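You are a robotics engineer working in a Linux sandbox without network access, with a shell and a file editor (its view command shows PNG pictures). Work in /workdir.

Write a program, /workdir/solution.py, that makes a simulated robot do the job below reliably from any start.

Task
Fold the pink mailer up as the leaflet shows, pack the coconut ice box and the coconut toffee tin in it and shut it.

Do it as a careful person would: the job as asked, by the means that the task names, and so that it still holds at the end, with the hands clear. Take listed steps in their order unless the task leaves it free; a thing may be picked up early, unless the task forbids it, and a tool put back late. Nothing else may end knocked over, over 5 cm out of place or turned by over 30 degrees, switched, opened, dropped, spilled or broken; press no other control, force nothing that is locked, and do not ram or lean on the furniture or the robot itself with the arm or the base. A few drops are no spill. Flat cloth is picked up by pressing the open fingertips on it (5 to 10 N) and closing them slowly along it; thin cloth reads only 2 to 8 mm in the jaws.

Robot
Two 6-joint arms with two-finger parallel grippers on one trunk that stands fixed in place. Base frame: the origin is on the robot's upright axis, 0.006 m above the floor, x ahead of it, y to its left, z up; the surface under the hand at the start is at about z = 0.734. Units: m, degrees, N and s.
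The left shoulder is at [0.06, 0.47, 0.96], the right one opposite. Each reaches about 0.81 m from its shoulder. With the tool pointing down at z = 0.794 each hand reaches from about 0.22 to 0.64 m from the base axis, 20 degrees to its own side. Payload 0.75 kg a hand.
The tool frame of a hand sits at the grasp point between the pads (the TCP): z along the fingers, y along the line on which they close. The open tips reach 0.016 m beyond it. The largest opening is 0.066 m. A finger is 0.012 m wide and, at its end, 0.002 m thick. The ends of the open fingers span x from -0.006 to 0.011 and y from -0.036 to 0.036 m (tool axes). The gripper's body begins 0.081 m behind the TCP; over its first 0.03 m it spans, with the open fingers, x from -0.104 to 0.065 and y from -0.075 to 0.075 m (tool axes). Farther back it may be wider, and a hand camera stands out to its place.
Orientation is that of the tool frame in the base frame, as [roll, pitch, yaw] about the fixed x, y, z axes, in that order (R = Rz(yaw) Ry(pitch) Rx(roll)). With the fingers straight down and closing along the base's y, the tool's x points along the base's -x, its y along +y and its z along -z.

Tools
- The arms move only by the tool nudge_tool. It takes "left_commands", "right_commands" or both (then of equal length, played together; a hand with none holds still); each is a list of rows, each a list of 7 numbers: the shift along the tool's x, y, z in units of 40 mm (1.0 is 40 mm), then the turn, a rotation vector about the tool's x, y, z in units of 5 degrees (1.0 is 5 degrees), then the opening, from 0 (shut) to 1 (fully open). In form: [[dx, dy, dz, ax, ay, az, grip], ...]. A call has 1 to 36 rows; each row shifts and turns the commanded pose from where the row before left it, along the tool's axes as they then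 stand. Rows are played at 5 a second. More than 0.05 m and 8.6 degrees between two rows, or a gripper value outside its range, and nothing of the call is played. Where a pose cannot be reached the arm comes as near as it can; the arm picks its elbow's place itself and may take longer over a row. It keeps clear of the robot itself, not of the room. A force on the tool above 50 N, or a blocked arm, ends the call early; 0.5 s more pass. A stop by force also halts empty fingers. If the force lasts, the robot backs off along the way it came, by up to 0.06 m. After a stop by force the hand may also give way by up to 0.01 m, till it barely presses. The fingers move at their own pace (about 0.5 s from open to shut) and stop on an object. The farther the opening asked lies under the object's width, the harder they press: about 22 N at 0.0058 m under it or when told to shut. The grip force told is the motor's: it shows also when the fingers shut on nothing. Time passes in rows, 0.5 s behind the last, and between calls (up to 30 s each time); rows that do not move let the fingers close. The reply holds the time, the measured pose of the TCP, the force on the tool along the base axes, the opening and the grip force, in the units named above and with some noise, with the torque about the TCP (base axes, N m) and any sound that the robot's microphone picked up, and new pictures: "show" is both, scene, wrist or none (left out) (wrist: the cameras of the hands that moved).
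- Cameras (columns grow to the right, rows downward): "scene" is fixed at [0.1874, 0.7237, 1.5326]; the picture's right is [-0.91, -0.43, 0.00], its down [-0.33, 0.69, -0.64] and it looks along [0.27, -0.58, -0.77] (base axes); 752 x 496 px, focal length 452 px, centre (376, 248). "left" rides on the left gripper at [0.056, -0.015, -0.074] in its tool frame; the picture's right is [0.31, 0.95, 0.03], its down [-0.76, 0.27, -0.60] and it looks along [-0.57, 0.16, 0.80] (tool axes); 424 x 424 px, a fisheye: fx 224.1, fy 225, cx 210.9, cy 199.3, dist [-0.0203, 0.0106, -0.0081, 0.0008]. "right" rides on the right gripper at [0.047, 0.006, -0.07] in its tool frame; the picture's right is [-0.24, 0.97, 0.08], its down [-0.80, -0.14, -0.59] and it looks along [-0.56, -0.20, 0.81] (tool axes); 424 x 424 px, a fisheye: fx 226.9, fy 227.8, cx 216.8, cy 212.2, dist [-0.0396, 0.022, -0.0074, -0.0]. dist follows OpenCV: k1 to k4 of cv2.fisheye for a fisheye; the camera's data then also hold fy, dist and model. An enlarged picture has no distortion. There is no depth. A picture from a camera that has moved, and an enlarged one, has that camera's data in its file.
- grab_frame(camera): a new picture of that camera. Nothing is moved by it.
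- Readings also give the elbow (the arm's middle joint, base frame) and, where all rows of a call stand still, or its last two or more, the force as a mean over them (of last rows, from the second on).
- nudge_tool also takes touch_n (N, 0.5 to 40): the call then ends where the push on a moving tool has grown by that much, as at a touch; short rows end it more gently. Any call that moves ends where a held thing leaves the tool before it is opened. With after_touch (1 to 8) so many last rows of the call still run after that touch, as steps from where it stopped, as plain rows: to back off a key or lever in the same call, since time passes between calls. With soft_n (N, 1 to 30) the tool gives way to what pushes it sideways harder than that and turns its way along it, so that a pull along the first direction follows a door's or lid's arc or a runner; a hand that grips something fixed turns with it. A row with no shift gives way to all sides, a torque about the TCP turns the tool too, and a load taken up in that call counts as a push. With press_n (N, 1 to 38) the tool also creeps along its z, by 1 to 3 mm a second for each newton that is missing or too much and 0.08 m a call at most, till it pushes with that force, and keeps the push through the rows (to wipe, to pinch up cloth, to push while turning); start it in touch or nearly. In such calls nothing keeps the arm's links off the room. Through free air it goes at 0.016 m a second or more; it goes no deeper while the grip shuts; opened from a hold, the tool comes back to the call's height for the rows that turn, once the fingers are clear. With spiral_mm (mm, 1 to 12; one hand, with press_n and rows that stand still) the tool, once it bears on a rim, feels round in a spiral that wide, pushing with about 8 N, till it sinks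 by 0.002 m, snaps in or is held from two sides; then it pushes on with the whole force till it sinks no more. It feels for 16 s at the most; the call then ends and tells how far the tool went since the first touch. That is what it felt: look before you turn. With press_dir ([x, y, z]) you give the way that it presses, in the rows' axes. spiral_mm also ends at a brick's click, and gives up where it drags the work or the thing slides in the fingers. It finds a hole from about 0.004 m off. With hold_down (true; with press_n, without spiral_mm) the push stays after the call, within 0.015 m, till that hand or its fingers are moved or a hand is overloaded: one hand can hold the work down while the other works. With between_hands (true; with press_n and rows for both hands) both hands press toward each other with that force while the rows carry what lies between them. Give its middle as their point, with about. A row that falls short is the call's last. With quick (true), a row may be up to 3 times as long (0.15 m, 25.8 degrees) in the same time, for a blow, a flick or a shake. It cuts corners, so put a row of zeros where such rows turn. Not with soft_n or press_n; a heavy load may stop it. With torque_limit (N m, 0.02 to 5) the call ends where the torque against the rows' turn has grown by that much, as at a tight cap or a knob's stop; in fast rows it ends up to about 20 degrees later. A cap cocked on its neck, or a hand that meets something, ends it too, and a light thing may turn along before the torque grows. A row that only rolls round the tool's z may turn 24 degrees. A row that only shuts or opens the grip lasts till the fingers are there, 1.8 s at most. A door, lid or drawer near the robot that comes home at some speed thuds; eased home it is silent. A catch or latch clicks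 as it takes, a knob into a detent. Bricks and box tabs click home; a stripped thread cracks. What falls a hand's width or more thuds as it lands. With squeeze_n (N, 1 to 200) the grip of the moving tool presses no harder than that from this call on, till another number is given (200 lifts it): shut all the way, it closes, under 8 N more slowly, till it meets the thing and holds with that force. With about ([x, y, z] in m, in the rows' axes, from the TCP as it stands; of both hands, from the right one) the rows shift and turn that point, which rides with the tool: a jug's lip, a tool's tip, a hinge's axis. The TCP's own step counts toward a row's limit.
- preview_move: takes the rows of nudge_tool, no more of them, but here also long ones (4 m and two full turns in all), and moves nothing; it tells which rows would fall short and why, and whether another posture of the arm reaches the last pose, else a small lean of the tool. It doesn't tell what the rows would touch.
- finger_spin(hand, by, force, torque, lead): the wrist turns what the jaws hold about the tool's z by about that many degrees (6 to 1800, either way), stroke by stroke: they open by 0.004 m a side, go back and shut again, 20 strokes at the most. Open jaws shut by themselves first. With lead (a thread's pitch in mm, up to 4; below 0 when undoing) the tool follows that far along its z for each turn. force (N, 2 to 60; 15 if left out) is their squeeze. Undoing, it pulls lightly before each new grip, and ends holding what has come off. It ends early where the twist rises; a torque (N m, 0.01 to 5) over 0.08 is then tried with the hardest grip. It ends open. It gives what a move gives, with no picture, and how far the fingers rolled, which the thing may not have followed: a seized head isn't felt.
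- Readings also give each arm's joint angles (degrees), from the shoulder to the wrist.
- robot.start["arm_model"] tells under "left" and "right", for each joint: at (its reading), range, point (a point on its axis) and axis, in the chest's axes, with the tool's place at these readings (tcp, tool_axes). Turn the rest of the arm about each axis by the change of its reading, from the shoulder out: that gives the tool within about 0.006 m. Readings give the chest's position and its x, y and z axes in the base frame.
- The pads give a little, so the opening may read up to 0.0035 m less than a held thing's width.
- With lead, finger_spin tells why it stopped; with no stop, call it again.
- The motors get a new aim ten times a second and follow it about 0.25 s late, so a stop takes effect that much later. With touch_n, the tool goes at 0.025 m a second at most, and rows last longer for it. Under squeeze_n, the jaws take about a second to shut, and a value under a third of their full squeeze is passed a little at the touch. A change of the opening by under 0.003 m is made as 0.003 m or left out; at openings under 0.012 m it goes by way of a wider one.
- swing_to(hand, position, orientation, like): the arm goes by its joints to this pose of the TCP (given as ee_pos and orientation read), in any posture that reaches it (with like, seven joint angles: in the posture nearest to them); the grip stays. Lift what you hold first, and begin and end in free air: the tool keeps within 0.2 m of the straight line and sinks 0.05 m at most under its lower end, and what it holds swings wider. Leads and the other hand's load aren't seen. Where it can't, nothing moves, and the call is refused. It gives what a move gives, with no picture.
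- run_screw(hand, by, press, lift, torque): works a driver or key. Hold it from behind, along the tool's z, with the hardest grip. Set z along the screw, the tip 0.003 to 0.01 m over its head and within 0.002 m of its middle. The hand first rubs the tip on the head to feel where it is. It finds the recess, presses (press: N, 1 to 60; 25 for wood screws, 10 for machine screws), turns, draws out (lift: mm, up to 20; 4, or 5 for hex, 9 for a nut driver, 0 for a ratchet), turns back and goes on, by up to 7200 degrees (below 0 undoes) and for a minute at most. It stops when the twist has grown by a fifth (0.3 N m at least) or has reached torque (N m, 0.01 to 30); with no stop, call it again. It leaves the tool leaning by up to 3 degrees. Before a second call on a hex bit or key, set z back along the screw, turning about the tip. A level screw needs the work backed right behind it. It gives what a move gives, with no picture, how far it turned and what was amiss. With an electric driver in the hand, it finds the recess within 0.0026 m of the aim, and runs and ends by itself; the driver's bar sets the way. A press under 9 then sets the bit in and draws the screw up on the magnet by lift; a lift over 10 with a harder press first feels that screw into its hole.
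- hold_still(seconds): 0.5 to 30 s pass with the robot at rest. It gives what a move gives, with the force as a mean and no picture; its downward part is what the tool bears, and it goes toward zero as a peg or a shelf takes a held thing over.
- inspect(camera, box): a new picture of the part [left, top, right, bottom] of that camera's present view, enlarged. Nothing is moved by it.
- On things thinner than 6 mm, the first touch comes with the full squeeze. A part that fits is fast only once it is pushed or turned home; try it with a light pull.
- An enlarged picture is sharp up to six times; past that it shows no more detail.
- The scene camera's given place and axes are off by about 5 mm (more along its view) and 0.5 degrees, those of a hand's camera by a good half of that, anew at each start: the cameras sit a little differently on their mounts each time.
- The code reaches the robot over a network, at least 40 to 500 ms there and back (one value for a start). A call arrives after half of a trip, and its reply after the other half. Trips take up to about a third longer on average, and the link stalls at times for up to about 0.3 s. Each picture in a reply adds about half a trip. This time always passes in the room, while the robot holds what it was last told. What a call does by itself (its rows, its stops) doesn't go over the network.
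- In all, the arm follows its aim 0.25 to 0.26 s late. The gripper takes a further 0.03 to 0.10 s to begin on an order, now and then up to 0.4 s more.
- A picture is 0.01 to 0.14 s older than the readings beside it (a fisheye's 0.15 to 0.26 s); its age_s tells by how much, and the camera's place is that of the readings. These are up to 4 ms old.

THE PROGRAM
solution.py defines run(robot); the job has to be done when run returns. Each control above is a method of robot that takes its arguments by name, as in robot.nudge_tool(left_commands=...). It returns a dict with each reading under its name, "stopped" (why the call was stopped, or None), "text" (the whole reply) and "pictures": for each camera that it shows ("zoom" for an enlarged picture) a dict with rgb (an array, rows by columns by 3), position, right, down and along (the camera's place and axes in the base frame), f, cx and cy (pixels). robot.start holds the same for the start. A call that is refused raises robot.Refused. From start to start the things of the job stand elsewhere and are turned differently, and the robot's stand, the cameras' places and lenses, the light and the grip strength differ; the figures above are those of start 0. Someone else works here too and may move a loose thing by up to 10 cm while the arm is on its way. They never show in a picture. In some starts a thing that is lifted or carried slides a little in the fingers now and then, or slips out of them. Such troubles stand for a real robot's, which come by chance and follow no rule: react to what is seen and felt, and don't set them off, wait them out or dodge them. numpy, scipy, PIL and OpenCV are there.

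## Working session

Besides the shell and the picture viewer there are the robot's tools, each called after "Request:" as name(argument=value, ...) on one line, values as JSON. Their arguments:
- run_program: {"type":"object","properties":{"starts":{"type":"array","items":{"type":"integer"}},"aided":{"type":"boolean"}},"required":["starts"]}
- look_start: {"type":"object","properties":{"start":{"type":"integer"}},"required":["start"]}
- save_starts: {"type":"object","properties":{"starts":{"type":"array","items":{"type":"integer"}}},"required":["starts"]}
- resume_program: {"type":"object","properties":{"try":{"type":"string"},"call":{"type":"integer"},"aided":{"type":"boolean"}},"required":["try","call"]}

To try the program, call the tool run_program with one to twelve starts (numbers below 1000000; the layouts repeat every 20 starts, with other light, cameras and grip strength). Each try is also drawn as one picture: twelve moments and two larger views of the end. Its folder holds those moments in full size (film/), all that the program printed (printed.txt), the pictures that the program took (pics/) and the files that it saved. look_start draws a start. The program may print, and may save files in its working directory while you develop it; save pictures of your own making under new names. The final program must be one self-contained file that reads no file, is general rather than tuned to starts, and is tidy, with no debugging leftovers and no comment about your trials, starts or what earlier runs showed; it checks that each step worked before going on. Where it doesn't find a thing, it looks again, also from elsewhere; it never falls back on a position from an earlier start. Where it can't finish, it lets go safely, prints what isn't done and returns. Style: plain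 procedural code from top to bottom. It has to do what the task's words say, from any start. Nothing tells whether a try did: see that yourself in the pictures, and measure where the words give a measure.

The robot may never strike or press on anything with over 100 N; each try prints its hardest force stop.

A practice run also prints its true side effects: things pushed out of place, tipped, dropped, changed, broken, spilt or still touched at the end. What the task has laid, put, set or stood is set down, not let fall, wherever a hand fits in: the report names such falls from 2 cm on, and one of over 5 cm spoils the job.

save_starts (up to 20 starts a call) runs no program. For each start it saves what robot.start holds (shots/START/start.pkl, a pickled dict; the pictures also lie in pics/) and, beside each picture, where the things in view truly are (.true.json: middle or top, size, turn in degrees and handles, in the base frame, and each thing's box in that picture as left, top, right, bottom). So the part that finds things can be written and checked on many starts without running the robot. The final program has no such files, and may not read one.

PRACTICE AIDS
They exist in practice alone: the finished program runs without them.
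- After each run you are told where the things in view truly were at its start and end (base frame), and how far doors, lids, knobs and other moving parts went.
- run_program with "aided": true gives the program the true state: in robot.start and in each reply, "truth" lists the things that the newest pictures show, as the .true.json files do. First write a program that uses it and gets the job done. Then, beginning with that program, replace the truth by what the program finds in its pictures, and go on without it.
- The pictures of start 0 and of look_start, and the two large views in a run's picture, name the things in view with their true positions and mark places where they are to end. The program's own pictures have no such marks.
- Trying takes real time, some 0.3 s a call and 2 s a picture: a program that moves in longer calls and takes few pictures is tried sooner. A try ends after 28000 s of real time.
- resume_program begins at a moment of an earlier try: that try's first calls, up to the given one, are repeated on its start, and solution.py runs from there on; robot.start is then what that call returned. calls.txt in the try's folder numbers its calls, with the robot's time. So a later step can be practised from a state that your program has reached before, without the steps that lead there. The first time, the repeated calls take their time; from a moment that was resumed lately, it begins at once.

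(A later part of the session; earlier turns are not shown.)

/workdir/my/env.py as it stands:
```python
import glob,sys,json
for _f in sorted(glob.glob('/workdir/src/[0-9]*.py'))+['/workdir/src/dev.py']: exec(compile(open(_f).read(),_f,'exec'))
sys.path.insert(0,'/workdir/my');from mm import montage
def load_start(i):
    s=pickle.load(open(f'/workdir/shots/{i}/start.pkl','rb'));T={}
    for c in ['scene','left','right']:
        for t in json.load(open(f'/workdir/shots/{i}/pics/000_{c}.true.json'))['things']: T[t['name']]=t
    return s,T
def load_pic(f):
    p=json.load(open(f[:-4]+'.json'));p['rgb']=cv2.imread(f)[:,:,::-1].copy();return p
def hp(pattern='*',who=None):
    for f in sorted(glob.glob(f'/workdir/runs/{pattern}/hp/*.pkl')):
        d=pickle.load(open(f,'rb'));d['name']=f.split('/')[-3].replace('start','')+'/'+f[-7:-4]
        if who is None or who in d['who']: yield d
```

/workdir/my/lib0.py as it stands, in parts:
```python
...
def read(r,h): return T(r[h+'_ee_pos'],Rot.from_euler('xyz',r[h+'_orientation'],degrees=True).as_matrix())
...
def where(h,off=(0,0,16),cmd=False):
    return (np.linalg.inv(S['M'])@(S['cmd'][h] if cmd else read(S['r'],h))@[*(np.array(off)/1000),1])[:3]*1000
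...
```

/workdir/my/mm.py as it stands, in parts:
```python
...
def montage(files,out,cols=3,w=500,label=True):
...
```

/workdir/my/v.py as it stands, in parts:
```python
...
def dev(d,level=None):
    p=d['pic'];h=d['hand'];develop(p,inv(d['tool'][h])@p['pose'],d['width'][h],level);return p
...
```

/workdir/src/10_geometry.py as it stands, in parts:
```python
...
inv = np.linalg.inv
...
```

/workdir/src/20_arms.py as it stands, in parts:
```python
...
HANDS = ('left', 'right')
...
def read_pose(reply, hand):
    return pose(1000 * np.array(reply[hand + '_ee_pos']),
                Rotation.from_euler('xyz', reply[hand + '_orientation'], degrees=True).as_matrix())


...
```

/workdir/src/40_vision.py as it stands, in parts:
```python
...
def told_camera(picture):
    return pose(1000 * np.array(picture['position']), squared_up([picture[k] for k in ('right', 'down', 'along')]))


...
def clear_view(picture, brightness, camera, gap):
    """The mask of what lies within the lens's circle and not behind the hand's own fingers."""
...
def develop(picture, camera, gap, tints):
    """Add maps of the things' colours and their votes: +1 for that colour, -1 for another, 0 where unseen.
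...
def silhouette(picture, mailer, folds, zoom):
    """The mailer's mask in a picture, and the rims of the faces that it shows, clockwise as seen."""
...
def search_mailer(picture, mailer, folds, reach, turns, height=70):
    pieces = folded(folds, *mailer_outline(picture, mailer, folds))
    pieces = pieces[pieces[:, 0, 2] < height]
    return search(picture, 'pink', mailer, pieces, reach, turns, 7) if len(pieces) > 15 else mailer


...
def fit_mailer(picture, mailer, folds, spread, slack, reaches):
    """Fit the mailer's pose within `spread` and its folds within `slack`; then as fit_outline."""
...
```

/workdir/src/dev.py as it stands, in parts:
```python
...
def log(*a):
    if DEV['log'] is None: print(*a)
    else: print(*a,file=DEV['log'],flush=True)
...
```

View /workdir/my/a.png

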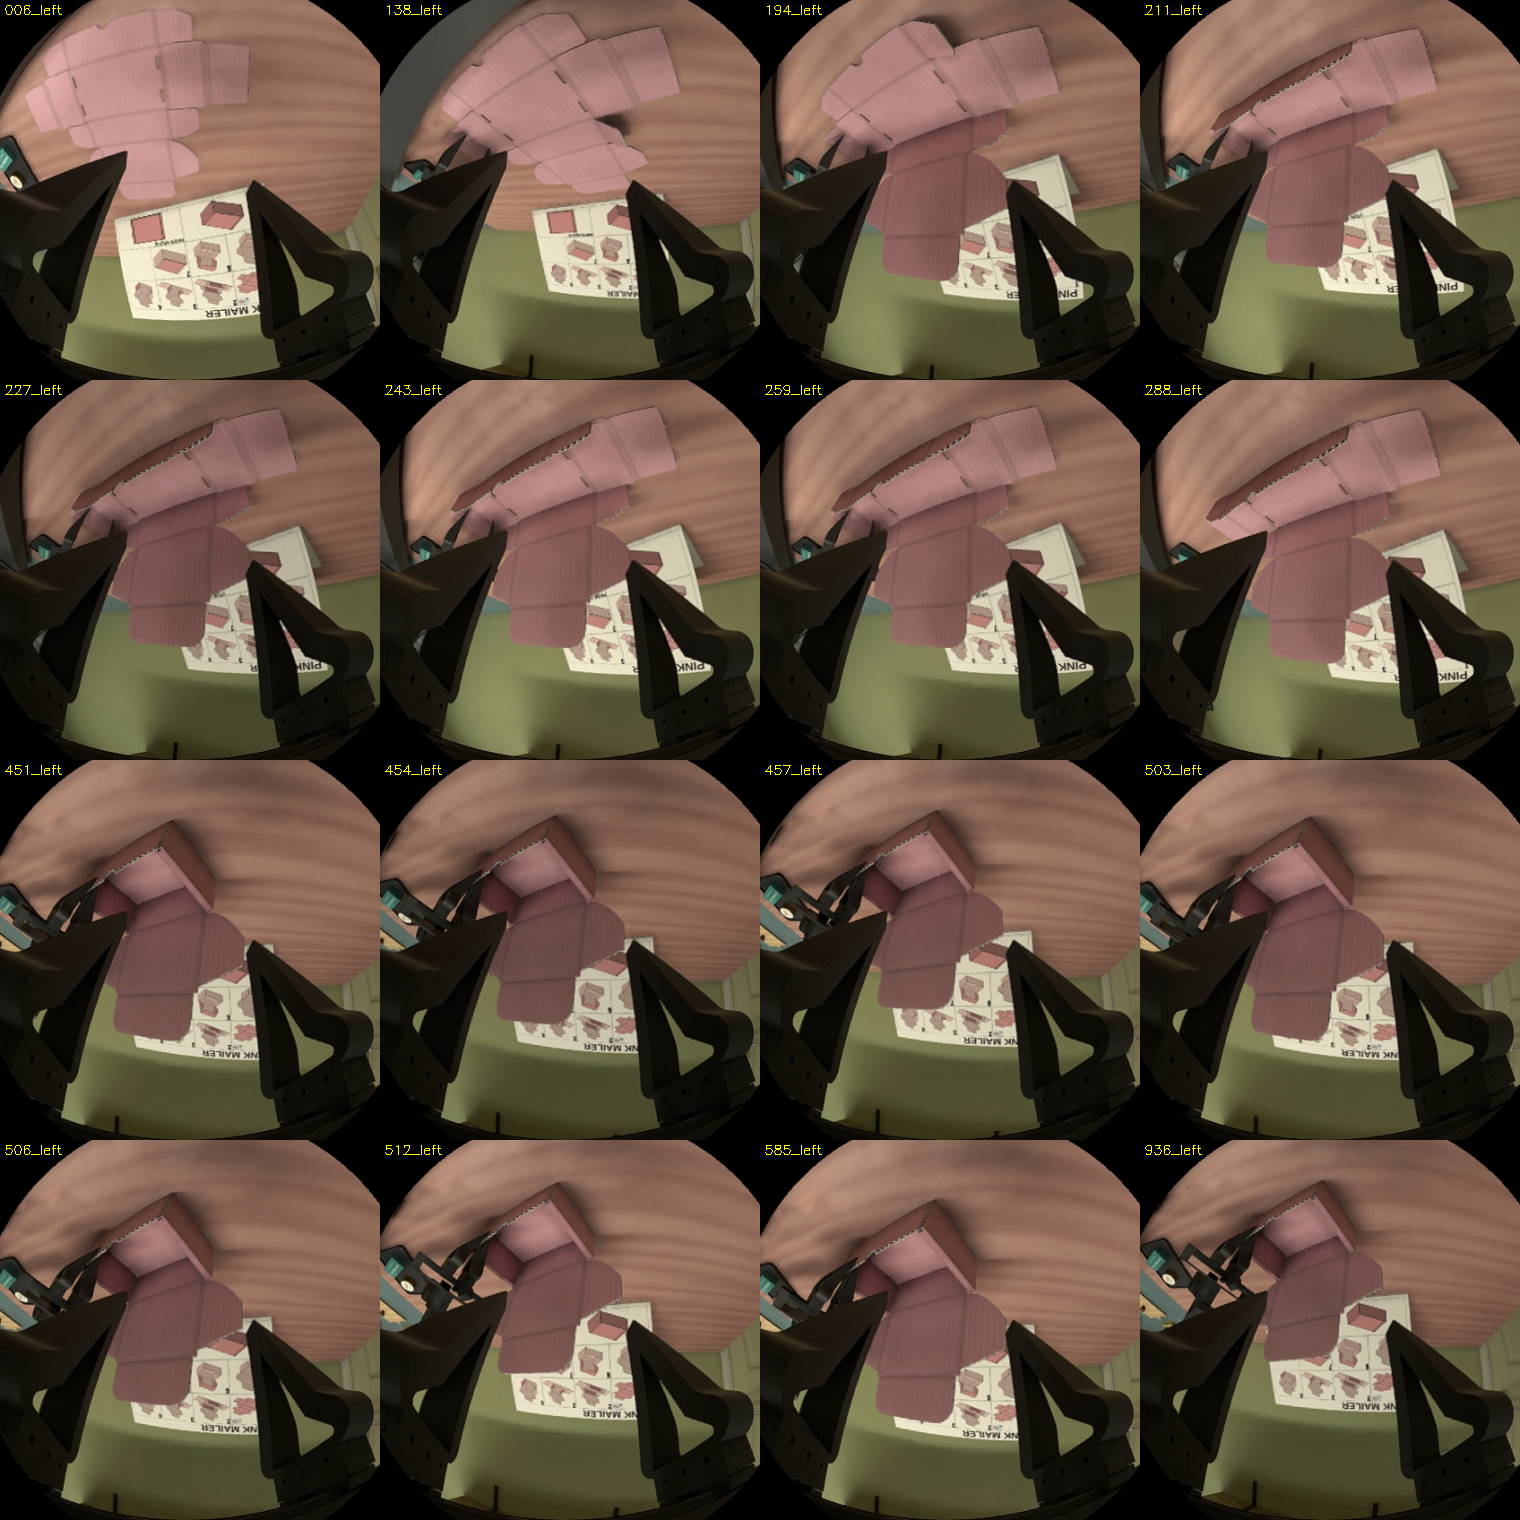

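```bash
cd /workdir && cat src/dev.py | head -120; cat > my/u1.py <<'E'
exec(open('/workdir/my/v.py').read())
d='runs/089_start110/pics/'
s,_=load_start(1010)
cam=inv(read_pose(s,'left'))@told_camera(s['pictures']['left'])
T=[]
for n in '006 010 013 017 020 024 028 032 035'.split():
    p=load_pic(d+n+'_left.png');develop(p,cam,66,None);T.append(p['tints'])
print(np.round(T,2));T=np.median(T,0)
ims=[]
for n in '211 451 503'.split():
    p=load_pic(d+n+'_left.png');develop(p,cam,66,T)
    sm=cv2.GaussianBlur(p['rgb'].astype(np.float32),(0,0),.8);r,g,b=np.log(sm+8).transpose(2,0,1)
    G=lambda x:cv2.applyColorMap(np.uint8(np.clip(128+x*600,0,255)),cv2.COLORMAP_JET)
    ims+=[p['rgb'][:,:,::-1].copy(),G(p['maps']['pink']),G(r-g-T[1]),np.uint8(np.dstack([128+127*p['votes']['pink']]*3))]
montage(ims,'my/a.png',4,380)
E
python3 my/u1.py
```

```text
# ======== dev only
import pickle, time, copy, glob, types, traceback, os
np.set_printoptions(precision=1,suppress=True,linewidth=220)
DEV=dict(n=0,tag='',tr={},log=None)
def log(*a):
    if DEV['log'] is None: print(*a)
    else: print(*a,file=DEV['log'],flush=True)
NAMES={'front wall':'front','back wall':'back','tuck flap':'tuck','lid':'lid'}
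for _s in SIDES: NAMES.update({_s+' outer wall':_s+' outer',_s+' inner wall':_s+' inner',_s+' wall top':_s+' top',_s+' lid wing':_s+' wing',_s+' front ear':_s+' front ear',_s+' back ear':_s+' back ear'})
def short(n): return n if ' ' not in n else ''.join(w[0] for w in n.split()).upper()
def fmt(f): return ' '.join(f'{short(k)}={f[k]:.0f}' for k in PANELS if k in f and abs(f[k])>.4)
def note_truth(r):
    if 'truth' not in r: return
    t={x['name'].replace('pink mailer ',''):x for x in r['truth']};DEV['fresh']=list(t);DEV.setdefault('things',{}).update(t)
    f={NAMES[k]:v['now'] for k,v in t.items() if k in NAMES};DEV['tr'].update(f);m=t.get('pink mailer')
    if m: DEV['M']=pose(1000*np.array(m['centre'])-[0,0,1.5],rot_z(m['yaw']+90))
    s=f"{m and (m['centre'],m['yaw']+90,m['tilt'])} {fmt(f)}"
    if s!=DEV.get('last'): log('      T',DEV['n'],s)
    DEV['last']=s
def tipat(hand,finger=0,plan=False):
    a=arms[hand];X=forward(a,a['q'])[0] if plan else true_tool(hand)
    return apply(inv(world['mailer'])@X,(3,finger*a['width']/2,TIP))
def snap(step=False):
    if DEV.get('kept')==DEV['n']: return
    if step: DEV['kept']=DEV['n']
    if DEV['log']: pickle.dump((arms,{a:b for a,b in world.items() if a not in('robot','scene')},{a:b for a,b in world.get('scene',{}).items() if np.size(b)<20},DEV['tr'],DEV.get('M')),open(f"st/{DEV['n']}.pkl",'wb'))
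def wrap(robot):
    DEV['log']=open('log.txt','w');os.makedirs('st',exist_ok=True)
    def mk(name):
        def f(**k):
            if name not in('nudge_tool','swing_to'): snap()
            r=getattr(robot,name)(**k);DEV['n']+=1
            if name in('grab_frame','inspect'):
                note_truth(r);snap()
                if 'heard' in r['text']: log('   !',DEV['n'],name,re.findall('heard.*',r['text']))
            elif name!='preview_move':
                extra=[l for l in r['text'].split('\n') if not l.startswith(('left_','right_','clock','chest','left joints','right joints','stops so far'))]
                if extra and name=='nudge_tool' or r['stopped'] or 'heard' in r['text']: log('   !',DEV['n'],str(extra)[:230])
            return r
        return f
    return types.SimpleNamespace(start=robot.start,Refused=robot.Refused,**{n:mk(n) for n in('nudge_tool','swing_to','grab_frame','inspect','hold_still','preview_move')})
def resume(robot,run,n):
    r=wrap(robot);d=glob.glob(f'/workdir/runs/{run}*')[0]
    a,w,sc,DEV['tr'],DEV['M']=pickle.load(open(f'{d}/st/{n}.pkl','rb'));arms.update(a);world.update(w,robot=r,scene=sc);DEV['n']=n
    return r
_play=play
def play(paths,**o):
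    snap()
    try: _play(paths,**o)
    finally:
      r=world['reply']
      for h in paths:
        if 'mailer' in world and not DEV.get('quiet'): log(DEV['n'],f"{r['clock']:.0f}s",[f.name for f in traceback.extract_stack() if f.name not in('play','move')][-1],h[0],tipat(h,plan=True),'err',tipat(h)-tipat(h,plan=True),'F',(world['mailer'][:3,:3].T@r[h+'_contact_force']).round().astype(int),f"w{arms[h]['width']:.1f}",arms[h]['read'].round().astype(int))
    who=[f.name for f in traceback.extract_stack() if f.name not in('play','move')][-1]
    if who in SHOTS: h=list(paths)[-1];shot(tipat(h),250)
def shot(p=(0,0,30),size=260):
    c=world['scene'];p=p if world['mailer'][0,3] else (400,100,0);X=apply(inv(told_camera(c))@world['mailer'],p);u,v=np.clip(project(c,X),0,(752,496));s=size/X[2]*c['f']/2
    return world['robot'].inspect(camera='scene',box=[float(x) for x in(max(0,u-s*1.5),max(0,v-s),min(752,u+s*1.5),min(496,v+s))])['pictures']['zoom']
_run,_hp,_co,_tm,_ft,_gl,_wait=run,hand_picture,carry_out,track_mailer,find_thing,glance,wait
SHOTS=set()
def main(robot):
    world['scene']=robot.start['pictures']['scene'];_run(wrap(robot))
def from_step(robot,r,n,first,last=99):
    resume(robot,r,n)
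    for s in STEPS[first:last]:
        if not carry_out(*s): break
def run(robot):
    try: main(robot)
    except Exception as e: log('ABORT',repr(e),[(f.name,f.lineno) for f in traceback.extract_tb(e.__traceback__)][-5:]);shot()
def carry_out(title,step,*a):
    def f(*a):
        snap(True);log('STEP',[s[0] for s in STEPS].index(title),'at',DEV['n'],title)
        try: step(*a)
        except Exception as e: log('TROUBLE',DEV['n'],repr(e),[f.name for f in traceback.extract_tb(e.__traceback__)][1:5]);shot((0,0,60),400);raise
        if step is calibrate:
            for x in arms.values(): log('  cal',len(x['views']),x['zero'],x['mount'])
            if 'M' in DEV: world['M0']=world['mailer']@inv(DEV['M'])
            log('CAL',twist(DEV.get('M',np.eye(4)),world['mailer']),round(solve_calibration(),2))
    return _co(title,f,*a)
def wait(s):
    _wait(s)
    if s>=5: shot((0,0,60),330)
def off(m): return twist(world['M0']@DEV['M'],m)[[0,1,5]] if 'M0' in world else ''
def track_mailer(p,m,f,loose):
    o=_tm(p,m,f,loose)
    if DEV['log']: log('LOOK',DEV['n'],np.r_[o[0][:2,3],heading(o[0])],'moved',twist(m,o[0])[[0,1,5]],'off',off(o[0]),o[2],round(o[3],2),' '.join(f'{short(k)}={o[1][k]:.0f}' for k in {'back',*loose}))
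    return o
def glance(h):
    m=world['mailer'];r=_gl(h);log('GLANCE',DEV['n'],r,'before',off(m),'after',off(world['mailer']),'moved',twist(m,world['mailer'])[[0,1,5]]);return r
def find_thing(p,n,*a):
    r=_ft(p,n,*a)
    if DEV['log']: log('FIND',DEV['n'],n,r and f"{r['top']} in mailer {apply(inv(world['mailer']),r['top'])[:2]} turn {(r['turn']-heading(world['mailer'])+90)%180-90:.0f} w {r['width']:.1f} q {r['shown']:.2f}")
    return r
def hand_picture(hand):
    p=_hp(hand);os.makedirs('hp',exist_ok=True);fresh=DEV.get('fresh',[]);who=[f.name for f in traceback.extract_stack()]
    pickle.dump(dict(pic={k:v for k,v in p.items() if k not in('maps','votes','usable','light')},hand=hand,who=who[-7:],things=DEV.get('things'),fresh=fresh,tr=DEV['tr'],M=DEV.get('M'),tool={h:true_tool(h) for h in HANDS},width={h:arms[h]['width'] for h in HANDS},world={a:b for a,b in world.items() if a not in('robot','scene','reply')},panels=()),open(f"hp/{DEV['n']:03d}.pkl",'wb'))
    return p
[[0.2 0.3]
 [0.2 0.3]
 [0.2 0.3]
 [0.2 0.3]
 [0.2 0.3]
 [0.2 0.3]
 [0.2 0.3]
 [0.2 0.3]
 [0.2 0.3]]
```

View /workdir/my/a.png

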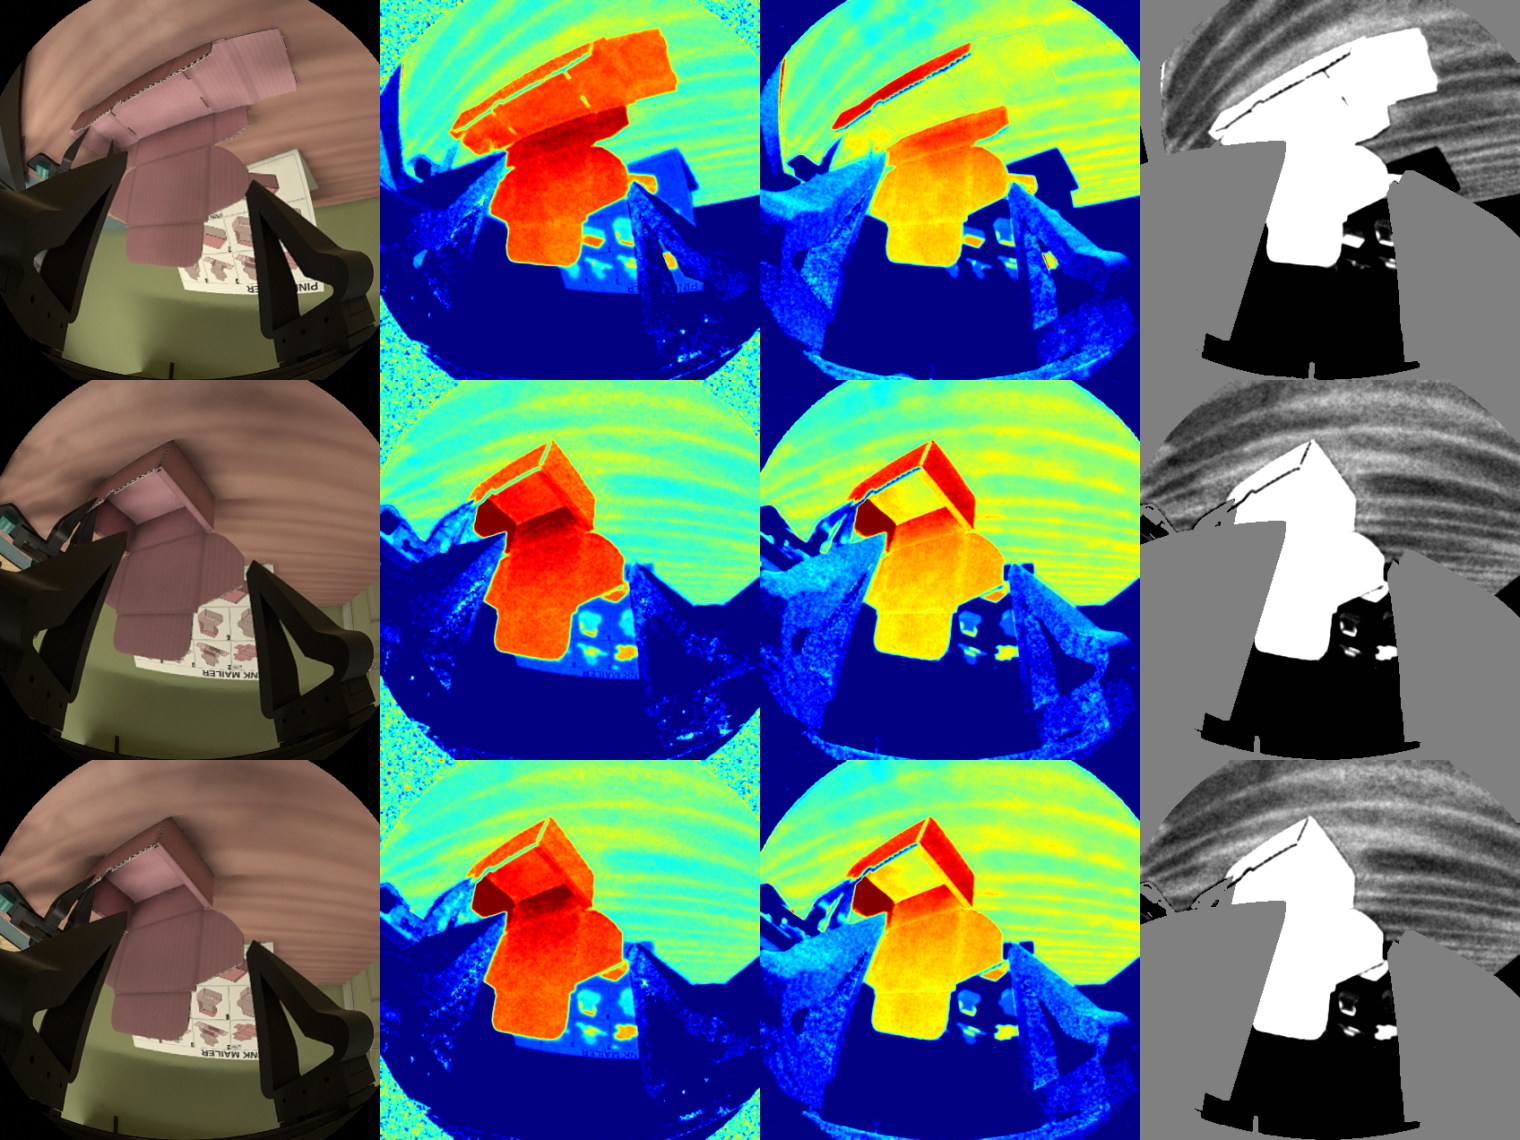

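```bash
cd /workdir && nproc && cat > my/u2.py <<'E'
exec(open('/workdir/my/v.py').read())
from multiprocessing import Pool
cv2.setNumThreads(1)
def chan(p):
    sm=cv2.GaussianBlur(p['rgb'].astype(np.float32),(0,0),.8);r,g,b=np.log(sm+8).transpose(2,0,1);return .6*r+b-1.6*g,r-g
def job(run):
    out=[];D=list(hp(run))
    for h in HANDS:
        cal=[d for d in D if d['hand']==h and 'calibrate' in d['who']]
        looks=[d for d in D if d['hand']==h and 'look' in d['who'] and 'M0' in d['world'] and d['M'] is not None]
        if len(cal)<6 or len(looks)<8: continue
        T=np.median([dev(d)['tints'] for d in cal],0);C=[]
        for d in cal[2:]:
            p=dev(d);b=search_mailer(p,d['world']['mailer'],{},50,range(-15,16,5));b,_,_,c,s=fit_mailer(p,b,{},(40,40,40,9,9,9),{},(20,12,8,5,4))
            if c<100 or s<.6: continue
            p=dev(d,T);m=silhouette(p,b,{},1)[0];ok=p['usable']['pink']>0
            ins=(cv2.erode(m,np.ones((9,9)))>0)&ok;ring=(cv2.dilate(m,np.ones((61,61)))>cv2.dilate(m,np.ones((11,11))))&ok
            k,r=chan(p);C.append([np.median(k[ins]),np.percentile(k[ring],75),np.median(r[ins]),np.percentile(r[ring],75),np.median(p['maps']['pink'][ins]),np.percentile(p['maps']['pink'][ring],75)])
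        L=[]
        for d in looks:
            p=dev(d,T);w=d['world'];m=silhouette(p,w['M0']@d['M'],d['tr'],1)[0];ok=p['usable']['pink']>0
            ins=(cv2.erode(m,np.ones((9,9)))>0)&ok;ring=(cv2.dilate(m,np.ones((61,61)))>cv2.dilate(m,np.ones((15,15))))&ok
            if ins.sum()>500: L.append([np.percentile(p['maps']['pink'][ins],12),np.percentile(p['maps']['pink'][ring],80)])
        out.append((run,h,T,np.median(C,0),np.percentile(L,15,axis=0)[0],np.median(L,0),np.percentile(L,85,axis=0)[1]))
    return out
runs=sorted(x.split('/')[-2] for x in glob.glob('runs/*/hp') if len(glob.glob(x+'/*'))>50 and x>'runs/045')
with Pool(8) as P: R=sum(P.map(job,runs),[])
pickle.dump(R,open('my/u2.pkl','wb'))
print(len(R))
E
time OMP_NUM_THREADS=1 OPENBLAS_NUM_THREADS=1 python3 my/u2.py; python3 - <<'E'
import pickle,numpy as np
np.set_printoptions(precision=2,suppress=True,linewidth=200,floatmode='fixed')
R=sorted(pickle.load(open('/workdir/my/u2.pkl','rb')),key=lambda r:r[5][1])
print('tints | cal: pink card, pink table, ruddy card, ruddy table, map card, map table | look: low card(15%), med(card12,table80), high table')
for r in R[:6]+R[6:-14:10]+R[-14:]: print(r[0][-12:],r[1][0],r[2],r[3],f'{r[4]:.2f}',r[5],f'{r[6]:.2f}')
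E
```

```text
Shell command timed out.
Tool interaction exceeded 880.0 seconds.
```

```bash

```

```text
(no output)
```

```bash
cd /workdir; nproc; free -g; cat /sys/fs/cgroup/cpu.max /sys/fs/cgroup/memory.max 2>/dev/null; ps aux | grep -c "my/u2.py"; ps aux --sort=-%cpu | head -12; ls -la my/u2.pkl; md5sum solution.py old/solution_v3.py
```

```text
2
               total        used        free      shared  buff/cache   available
Mem:               3           0           3           0           0           3
Swap:              0           0           0
1
USER       PID %CPU %MEM    VSZ   RSS TTY      STAT START   TIME COMMAND
root        55  0.4  0.0      0     0 ?        S    Jan04  10:45 [kswapd0]
root         1  0.3  0.3  64804 12716 ?        S<Ll Jan04   8:00 /process_api --firecracker-init --addr 0.0.0.0:2024 --max-ws-buffer-size 32768 --block-local-connections --log-vsock-port 5002 --control-vsock-port 5001 --listen-vsock-port 2024 --tcp-readiness-only --auth-required
root     23228  0.1  0.0      0     0 ?        I    11:33   0:00 [kdamond.0]
root     22900  0.1  0.0      0     0 ?        I    10:46   0:03 [kworker/0:1-virtio_vsock]
root     22899  0.0  0.0      0     0 ?        I    10:45   0:01 [kworker/1:1-events_freezable]
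root        15  0.0  0.0      0     0 ?        I    Jan04   0:13 [rcu_preempt]
root       356  0.0  0.0      0     0 ?        I<   Jan04   0:08 [kworker/1:1H-kblockd]
root        44  0.0  0.0      0     0 ?        S    Jan04   0:06 [kcompactd0]
root     22891  0.0  0.0      0     0 ?        I    10:19   0:00 [kworker/u8:4-ext4-rsv-conversion]
6d11bebc3d4c31d49ac464f283864482  solution.py
6d11bebc3d4c31d49ac464f283864482  old/solution_v3.pyls: cannot access 'my/u2.pkl': No such file or directory
```

```bash
cd /workdir && cat > my/u2.py <<'E'
exec(open('/workdir/my/v.py').read())
cv2.setNumThreads(1)
def chan(p):
    sm=cv2.GaussianBlur(p['rgb'].astype(np.float32),(0,0),.8);r,g,b=np.log(sm+8).transpose(2,0,1);return .6*r+b-1.6*g,r-g
def dv(d,T=None): return dev(dict(d,pic=dict(d['pic'])),T)
rng=np.random.default_rng(0)
def samp(p,m,gap):
    ok=p['usable']['teal']>0
    ins=(cv2.erode(m,np.ones((9,9)))>0)&ok;ring=(cv2.dilate(m,np.ones((61,61)))>cv2.dilate(m,np.ones((gap,gap))))&ok
    if ins.sum()<500 or ring.sum()<500: return None
    X=np.dstack([*chan(p),p['light']])
    return np.float32([X[k][rng.integers(0,k.sum(),500)] for k in(ins,ring)])
def job(run):
    out=[];D=list(hp(run))
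    for h in HANDS:
        cal=[d for d in D if d['hand']==h and 'calibrate' in d['who']]
        looks=[d for d in D if d['hand']==h and 'look' in d['who'] and 'M0' in d['world'] and d['M'] is not None]
        if len(cal)<6 or len(looks)<8: continue
        T=np.median([dv(d)['tints'] for d in cal],0);C=[]
        for d in cal[3::2]:
            p=dv(d);b,_,_,c,s=fit_mailer(p,d['world']['mailer'],{},(40,40,40,9,9,9),{},(20,8))
            if c>100 and s>.6: C.append(samp(p,silhouette(p,b,{},1)[0],11))
        L=[]
        for d in looks:
            p=dv(d,T);L.append(samp(p,silhouette(p,d['world']['M0']@d['M'],d['tr'],1)[0],15))
        out.append((run,h,T,np.array([c for c in C if c is not None]),np.array([c for c in L if c is not None])))
    return out
runs=sorted(x.split('/')[-2] for x in glob.glob('runs/*/hp') if len(glob.glob(x+'/*'))>50 and x>'runs/045')
R=[]
for r in runs:
    t=time.time();R+=job(r);pickle.dump(R,open('my/u2.pkl','wb'))
print(len(R))
E
ulimit -v 2500000; time OMP_NUM_THREADS=1 OPENBLAS_NUM_THREADS=1 timeout 560 python3 my/u2.py
```

```text
152
real	5m59.872s
user	5m46.891s
sys	0m5.084s
```

```bash
cd /workdir && cat > my/u3.py <<'E'
import pickle,numpy as np
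np.set_printoptions(precision=2,suppress=True,linewidth=200,floatmode='fixed')
R=[r for r in pickle.load(open('/workdir/my/u2.pkl','rb')) if len(r[3])]
def mp(X,T): return np.logaddexp(15*(X[...,0]-T[0]+.14),18*(X[...,1]-T[1]-.11))/15-.02
rows=[]
for run,h,T,C,L in R:
    c=np.r_[np.median(C[:,0,:,0]),np.median(np.percentile(C[:,1,:,0],75,axis=1)),np.median(C[:,0,:,1]),np.median(np.percentile(C[:,1,:,1],75,axis=1))]
    m=mp(C,T);mc=np.r_[np.median(m[:,0]),np.median(np.percentile(m[:,1],75,axis=1))]
    l=np.where(L[...,2]>.33,mp(L,T),np.nan);lo=np.nanpercentile(l[:,0],12,axis=1);hi=np.nanpercentile(l[:,1],80,axis=1)
    rows.append((run[-12:],h[0],T,c,mc,np.nanpercentile(lo,[15,50]),np.nanpercentile(hi,[50,85])))
rows.sort(key=lambda r:r[6][0])
print('tints | cal: pink card, pink table, ruddy card, ruddy table| map card, map table | look: card12 (15,50) | table80 (50,85)')
for r in rows[:5]+rows[5:-14:10]+rows[-14:]: print(*r)
print();rows.sort(key=lambda r:r[5][0])
for r in rows[:10]: print(*r)
E
python3 my/u3.py 2>/dev/null
```

```text
tints | cal: pink card, pink table, ruddy card, ruddy table| map card, map table | look: card12 (15,50) | table80 (50,85)
051_start40 l [0.18 0.10] [ 0.17 -0.39  0.28  0.10] [ 0.13 -0.16] [0.11 0.13] [-0.15 -0.14]
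054_start66 l [0.22 0.18] [ 0.21 -0.31  0.33  0.18] [ 0.13 -0.14] [-0.00  0.13] [-0.15 -0.14]
045_start22 l [0.15 0.15] [ 0.14 -0.54  0.33  0.16] [ 0.14 -0.14] [0.10 0.13] [-0.15 -0.13]
070_start57 l [0.23 0.18] [ 0.21 -0.42  0.34  0.19] [ 0.13 -0.14] [0.06 0.13] [-0.15 -0.13]
046_start22 l [0.15 0.15] [ 0.14 -0.55  0.32  0.16] [ 0.14 -0.14] [0.10 0.13] [-0.14 -0.13]
051_start42 l [0.26 0.15] [ 0.24 -0.21  0.32  0.16] [ 0.13 -0.14] [0.11 0.12] [-0.14 -0.13]
074_start67 l [0.20 0.12] [ 0.19 -0.27  0.21  0.12] [ 0.12 -0.15] [0.09 0.12] [-0.14 -0.13]
045_start22 r [0.26 0.22] [ 0.26 -0.29  0.36  0.23] [ 0.13 -0.13] [0.07 0.09] [-0.14 -0.13]
074_start69 l [0.06 0.22] [ 0.06 -0.36  0.27  0.21] [ 0.12 -0.14] [-0.01  0.11] [-0.13 -0.13]
047_start30 l [0.17 0.15] [ 0.16 -0.50  0.35  0.15] [ 0.15 -0.15] [0.12 0.15] [-0.13 -0.10]
074_start65 r [0.32 0.26] [ 0.31 -0.20  0.33  0.27] [ 0.11 -0.13] [-0.21  0.11] [-0.13 -0.13]
047_start29 l [0.16 0.22] [ 0.15 -0.16  0.27  0.22] [ 0.11 -0.13] [0.08 0.11] [-0.13 -0.12]
052_start50 r [0.15 0.34] [ 0.14 -0.29  0.36  0.34] [ 0.11 -0.14] [-0.12  0.06] [-0.12 -0.11]
077_start74 r [0.14 0.15] [ 0.14 -0.20  0.28  0.15] [ 0.12 -0.13] [-0.10  0.12] [-0.12 -0.11]
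085_start105 r [0.28 0.24] [ 0.27 -0.04  0.27  0.26] [ 0.11 -0.11] [-0.17  0.10] [-0.11 -0.11]
085_start107 r [0.24 0.24] [ 0.23 -0.10  0.34  0.25] [ 0.11 -0.13] [-0.12  0.11] [-0.11 -0.10]
081_start100 l [0.16 0.19] [ 0.15 -0.10  0.27  0.20] [ 0.11 -0.10] [0.07 0.11] [-0.10 -0.09]
046_start20 l [0.11 0.35] [ 0.10 -0.15  0.34  0.36] [ 0.11 -0.10] [0.02 0.10] [-0.09 -0.09]
051_start41 r [0.24 0.19] [ 0.23 -0.00  0.25  0.20] [ 0.11 -0.08] [-0.11  0.11] [-0.07 -0.07]
047_start32 r [0.14 0.20] [ 0.13 -0.08  0.25  0.21] [ 0.11 -0.08] [-0.13  0.10] [-0.07 -0.07]
074_start73 r [0.25 0.33] [0.24 0.01 0.29 0.33] [ 0.11 -0.09] [-0.19  0.08] [-0.07 -0.06]
051_start44 l [0.13 0.27] [ 0.12 -0.08  0.30  0.28] [ 0.12 -0.07] [0.07 0.10] [-0.07 -0.03]
080_start89 l [0.07 0.23] [ 0.06 -0.15  0.29  0.23] [ 0.12 -0.07] [-0.14  0.11] [-0.06 -0.06]
048_start35 l [0.23 0.28] [0.22 0.01 0.33 0.28] [ 0.11 -0.08] [0.10 0.11] [-0.06 -0.06]
080_start89 r [0.18 0.27] [ 0.17 -0.03  0.33  0.28] [ 0.11 -0.07] [-0.14  0.11] [-0.06 -0.05]
054_start68 r [0.29 0.31] [0.28 0.08 0.36 0.32] [ 0.11 -0.07] [0.08 0.12] [-0.05 -0.05]
048_start35 r [0.29 0.30] [0.28 0.09 0.35 0.31] [ 0.12 -0.06] [-0.17  0.12] [-0.05 -0.05]
077_start76 r [0.03 0.21] [ 0.03 -0.18  0.23  0.21] [ 0.11 -0.07] [-0.17  0.11] [-0.05 -0.04]
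047_start28 l [0.06 0.21] [ 0.06 -0.14  0.20  0.22] [ 0.11 -0.06] [-0.13  0.11] [-0.04 -0.04]
047_start28 r [0.19 0.23] [ 0.18 -0.01  0.20  0.24] [ 0.11 -0.05] [-0.17  0.07] [-0.04 -0.03]
054_start68 l [0.19 0.25] [0.18 0.00 0.30 0.26] [ 0.11 -0.05] [0.11 0.11] [-0.04 -0.03]
085_start104 r [0.10 0.26] [ 0.09 -0.06  0.28  0.28] [ 0.11 -0.02] [-0.07  0.07] [-0.02 -0.02]
085_start104 l [0.13 0.28] [ 0.12 -0.03  0.31  0.31] [ 0.11 -0.02] [0.07 0.10] [-0.02 -0.01]

048_start36 r [0.19 0.25] [ 0.18 -0.43  0.30  0.24] [ 0.12 -0.16] [-0.23  0.12] [-0.13 -0.12]
081_start98 r [0.31 0.24] [ 0.30 -0.07  0.32  0.25] [ 0.12 -0.14] [-0.22  0.12] [-0.13 -0.12]
047_start27 r [0.25 0.27] [ 0.23 -0.25  0.35  0.28] [ 0.11 -0.14] [-0.21  0.11] [-0.13 -0.12]
074_start65 r [0.32 0.26] [ 0.31 -0.20  0.33  0.27] [ 0.11 -0.13] [-0.21  0.11] [-0.13 -0.13]
081_start101 r [0.18 0.20] [ 0.16 -0.25  0.29  0.21] [ 0.11 -0.14] [-0.20  0.11] [-0.13 -0.13]
046_start31 r [0.19 0.23] [ 0.19 -0.14  0.32  0.25] [ 0.12 -0.12] [-0.20  0.12] [-0.11 -0.11]
085_start109 r [0.26 0.22] [ 0.25 -0.17  0.30  0.23] [ 0.12 -0.14] [-0.19  0.12] [-0.14 -0.13]
052_start45 r [0.20 0.16] [ 0.19 -0.11  0.23  0.18] [ 0.12 -0.11] [-0.19  0.12] [-0.10 -0.10]
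074_start73 r [0.25 0.33] [0.24 0.01 0.29 0.33] [ 0.11 -0.09] [-0.19  0.08] [-0.07 -0.06]
054_start54 r [0.16 0.22] [ 0.15 -0.39  0.25  0.22] [ 0.11 -0.15] [-0.19  0.11] [-0.14 -0.13]
```

Request:
save_starts(starts=[2000,2001,2002,2003,2004,2005,2006,2007,2008,2009,2010,2011,2012,2013,2014,2015,2016,2017,2018,2019])

```text
shots/2000: start.pkl, pics/000_scene.true.json, pics/000_right.true.json, pics/000_left.true.json
shots/2001: start.pkl, pics/000_scene.true.json, pics/000_right.true.json, pics/000_left.true.json
shots/2002: start.pkl, pics/000_scene.true.json, pics/000_right.true.json, pics/000_left.true.json
shots/2003: start.pkl, pics/000_scene.true.json, pics/000_right.true.json, pics/000_left.true.json
shots/2004: start.pkl, pics/000_scene.true.json, pics/000_right.true.json, pics/000_left.true.json
shots/2005: start.pkl, pics/000_scene.true.json, pics/000_right.true.json, pics/000_left.true.json
shots/2006: start.pkl, pics/000_scene.true.json, pics/000_right.true.json, pics/000_left.true.json
shots/2007: start.pkl, pics/000_scene.true.json, pics/000_right.true.json, pics/000_left.true.json
shots/2008: start.pkl, pics/000_scene.true.json, pics/000_right.true.json, pics/000_left.true.json
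shots/2009: start.pkl, pics/000_scene.true.json, pics/000_right.true.json, pics/000_left.true.json
shots/2010: start.pkl, pics/000_scene.true.json, pics/000_right.true.json, pics/000_left.true.json
shots/2011: start.pkl, pics/000_scene.true.json, pics/000_right.true.json, pics/000_left.true.json
shots/2012: start.pkl, pics/000_scene.true.json, pics/000_right.true.json, pics/000_left.true.json
shots/2013: start.pkl, pics/000_scene.true.json, pics/000_right.true.json, pics/000_left.true.json
shots/2014: start.pkl, pics/000_scene.true.json, pics/000_right.true.json, pics/000_left.true.json
shots/2015: start.pkl, pics/000_scene.true.json, pics/000_right.true.json, pics/000_left.true.json
shots/2016: start.pkl, pics/000_scene.true.json, pics/000_right.true.json, pics/000_left.true.json
shots/2017: start.pkl, pics/000_scene.true.json, pics/000_right.true.json, pics/000_left.true.json
shots/2018: start.pkl, pics/000_scene.true.json, pics/000_right.true.json, pics/000_left.true.json
shots/2019: start.pkl, pics/000_scene.true.json, pics/000_right.true.json, pics/000_left.true.json
```

```bash
cd /workdir; df -h . | tail -1; du -sh shots/2000; cat > my/u4.py <<'E'
exec(open('/workdir/my/v.py').read())
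np.set_printoptions(precision=2,floatmode='fixed')
R={(r[0],r[1]):r for r in pickle.load(open('/workdir/my/u2.pkl','rb')) if len(r[3])}
s,_=load_start(1010);cam={h:inv(read_pose(s,h))@told_camera(s['pictures'][h]) for h in HANDS}
def est(p,h):
    sm=cv2.GaussianBlur(p['rgb'].astype(np.float32),(0,0),.8);r,g,b=np.log(sm+8).transpose(2,0,1);pink,ruddy=.6*r+b-1.6*g,r-g
    clear,light=clear_view(p,sm.max(2),cam[h],66),sm.max(2)/np.percentile(sm.max(2),75)
    card=np.percentile(pink[light*clear>.4],97);o=(light*clear>.6)&(pink<card-.08)
    return card,*np.percentile(pink[o],[70,80]),*np.percentile(ruddy[o],[75,80])
rows=[]
for run in sorted(glob.glob('runs/0[4-9]*')):
    if len(glob.glob(run+'/pics/*t.png'))<50 or run<'runs/045': continue
    for h in HANDS:
        f=sorted(glob.glob(f'{run}/pics/*_{h}.png'))[1:10];E=np.array([est(load_pic(x),h) for x in f]);e=np.median(E,0)
        r=R.get((run[5:],h));t=r and np.median(np.percentile(r[3][:,1,:,:2],75,axis=1),0)
        rows.append((e[0]-e[2],run[5:],h[0],e,t,np.sort(E[:,0]-E[:,2])[[0,1,-1]]))
rows.sort(key=lambda r:r[0])
for r in rows[:12]+rows[12::14]: print(f'{r[0]:.2f}',*r[1:])
E
OMP_NUM_THREADS=1 timeout 500 python3 my/u4.py
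```

```text
/dev/vda        252G   13G   69G  16% /
3.3M	shots/2000
0.14 089_start110 l [ 0.15 -0.00  0.00  0.28  0.28] None [0.14 0.14 0.16]
0.17 089_start110 r [ 0.15 -0.03 -0.02  0.30  0.31] None [0.15 0.15 0.18]
0.17 085_start104 r [ 0.10 -0.07 -0.07  0.27  0.27] [-0.06  0.28] [0.15 0.16 0.18]
0.17 085_start104 l [ 0.13 -0.05 -0.04  0.29  0.29] [-0.03  0.31] [0.16 0.16 0.20]
0.19 054_start68 l [ 0.19 -0.01 -0.00  0.26  0.26] [0.00 0.26] [0.18 0.18 0.20]
0.20 047_start28 r [ 0.19 -0.02 -0.01  0.23  0.24] [-0.01  0.24] [0.19 0.19 0.22]
0.21 048_start35 r [0.29 0.07 0.08 0.30 0.30] [0.09 0.31] [0.20 0.20 0.22]
0.21 047_start28 l [ 0.06 -0.15 -0.15  0.21  0.22] [-0.14  0.22] [0.19 0.20 0.23]
0.21 077_start74 r [ 0.14 -0.18 -0.07  0.15  0.15] [-0.20  0.15] [0.15 0.19 0.36]
0.21 075_start74 r [ 0.14 -0.18 -0.07  0.15  0.15] None [0.15 0.19 0.36]
0.21 077_start76 r [ 0.03 -0.18 -0.18  0.21  0.21] [-0.18  0.21] [0.21 0.21 0.22]
0.21 075_start76 r [ 0.03 -0.18 -0.18  0.21  0.21] None [0.21 0.21 0.22]
0.21 054_start68 r [0.29 0.07 0.08 0.31 0.31] [0.08 0.32] [0.20 0.20 0.22]
0.23 075_start80 l [ 0.09 -0.26 -0.14  0.05  0.05] None [0.23 0.23 0.34]
0.25 075_start75 l [ 0.14 -0.20 -0.11  0.23  0.23] None [0.24 0.24 0.34]
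0.26 070_start56 l [ 0.14 -0.12 -0.12  0.31  0.31] [-0.11  0.30] [0.25 0.26 0.27]
0.27 080_start92 l [ 0.14 -0.29 -0.12  0.13  0.13] [-0.31  0.13] [0.25 0.25 0.39]
0.28 081_start94 l [ 0.32 -0.14  0.04  0.18  0.19] [-0.22  0.19] [0.23 0.27 0.40]
0.29 052_start45 l [ 0.28 -0.02 -0.01  0.18  0.18] [-0.01  0.18] [0.25 0.28 0.30]
0.30 052_start45 r [ 0.20 -0.11 -0.10  0.16  0.17] [-0.11  0.18] [0.24 0.29 0.32]
0.31 081_start98 l [ 0.25 -0.07 -0.06  0.29  0.29] [-0.06  0.29] [0.24 0.25 0.32]
0.32 047_start29 r [ 0.12 -0.24 -0.20  0.16  0.16] [-0.23  0.17] [0.21 0.23 0.37]
0.34 089_start111 r [ 0.20 -0.15 -0.14  0.31  0.32] None [0.30 0.31 0.35]
0.36 089_start116 r [ 0.33 -0.05 -0.03  0.23  0.23] None [0.22 0.26 0.37]
0.38 078_start88 r [ 0.25 -0.15 -0.13  0.30  0.31] None [0.27 0.34 0.41]
0.41 048_start36 r [ 0.19 -0.34 -0.22  0.25  0.25] [-0.43  0.24] [0.28 0.35 0.56]
0.46 047_start27 r [ 0.25 -0.23 -0.21  0.27  0.27] [-0.25  0.28] [0.28 0.28 0.49]
```

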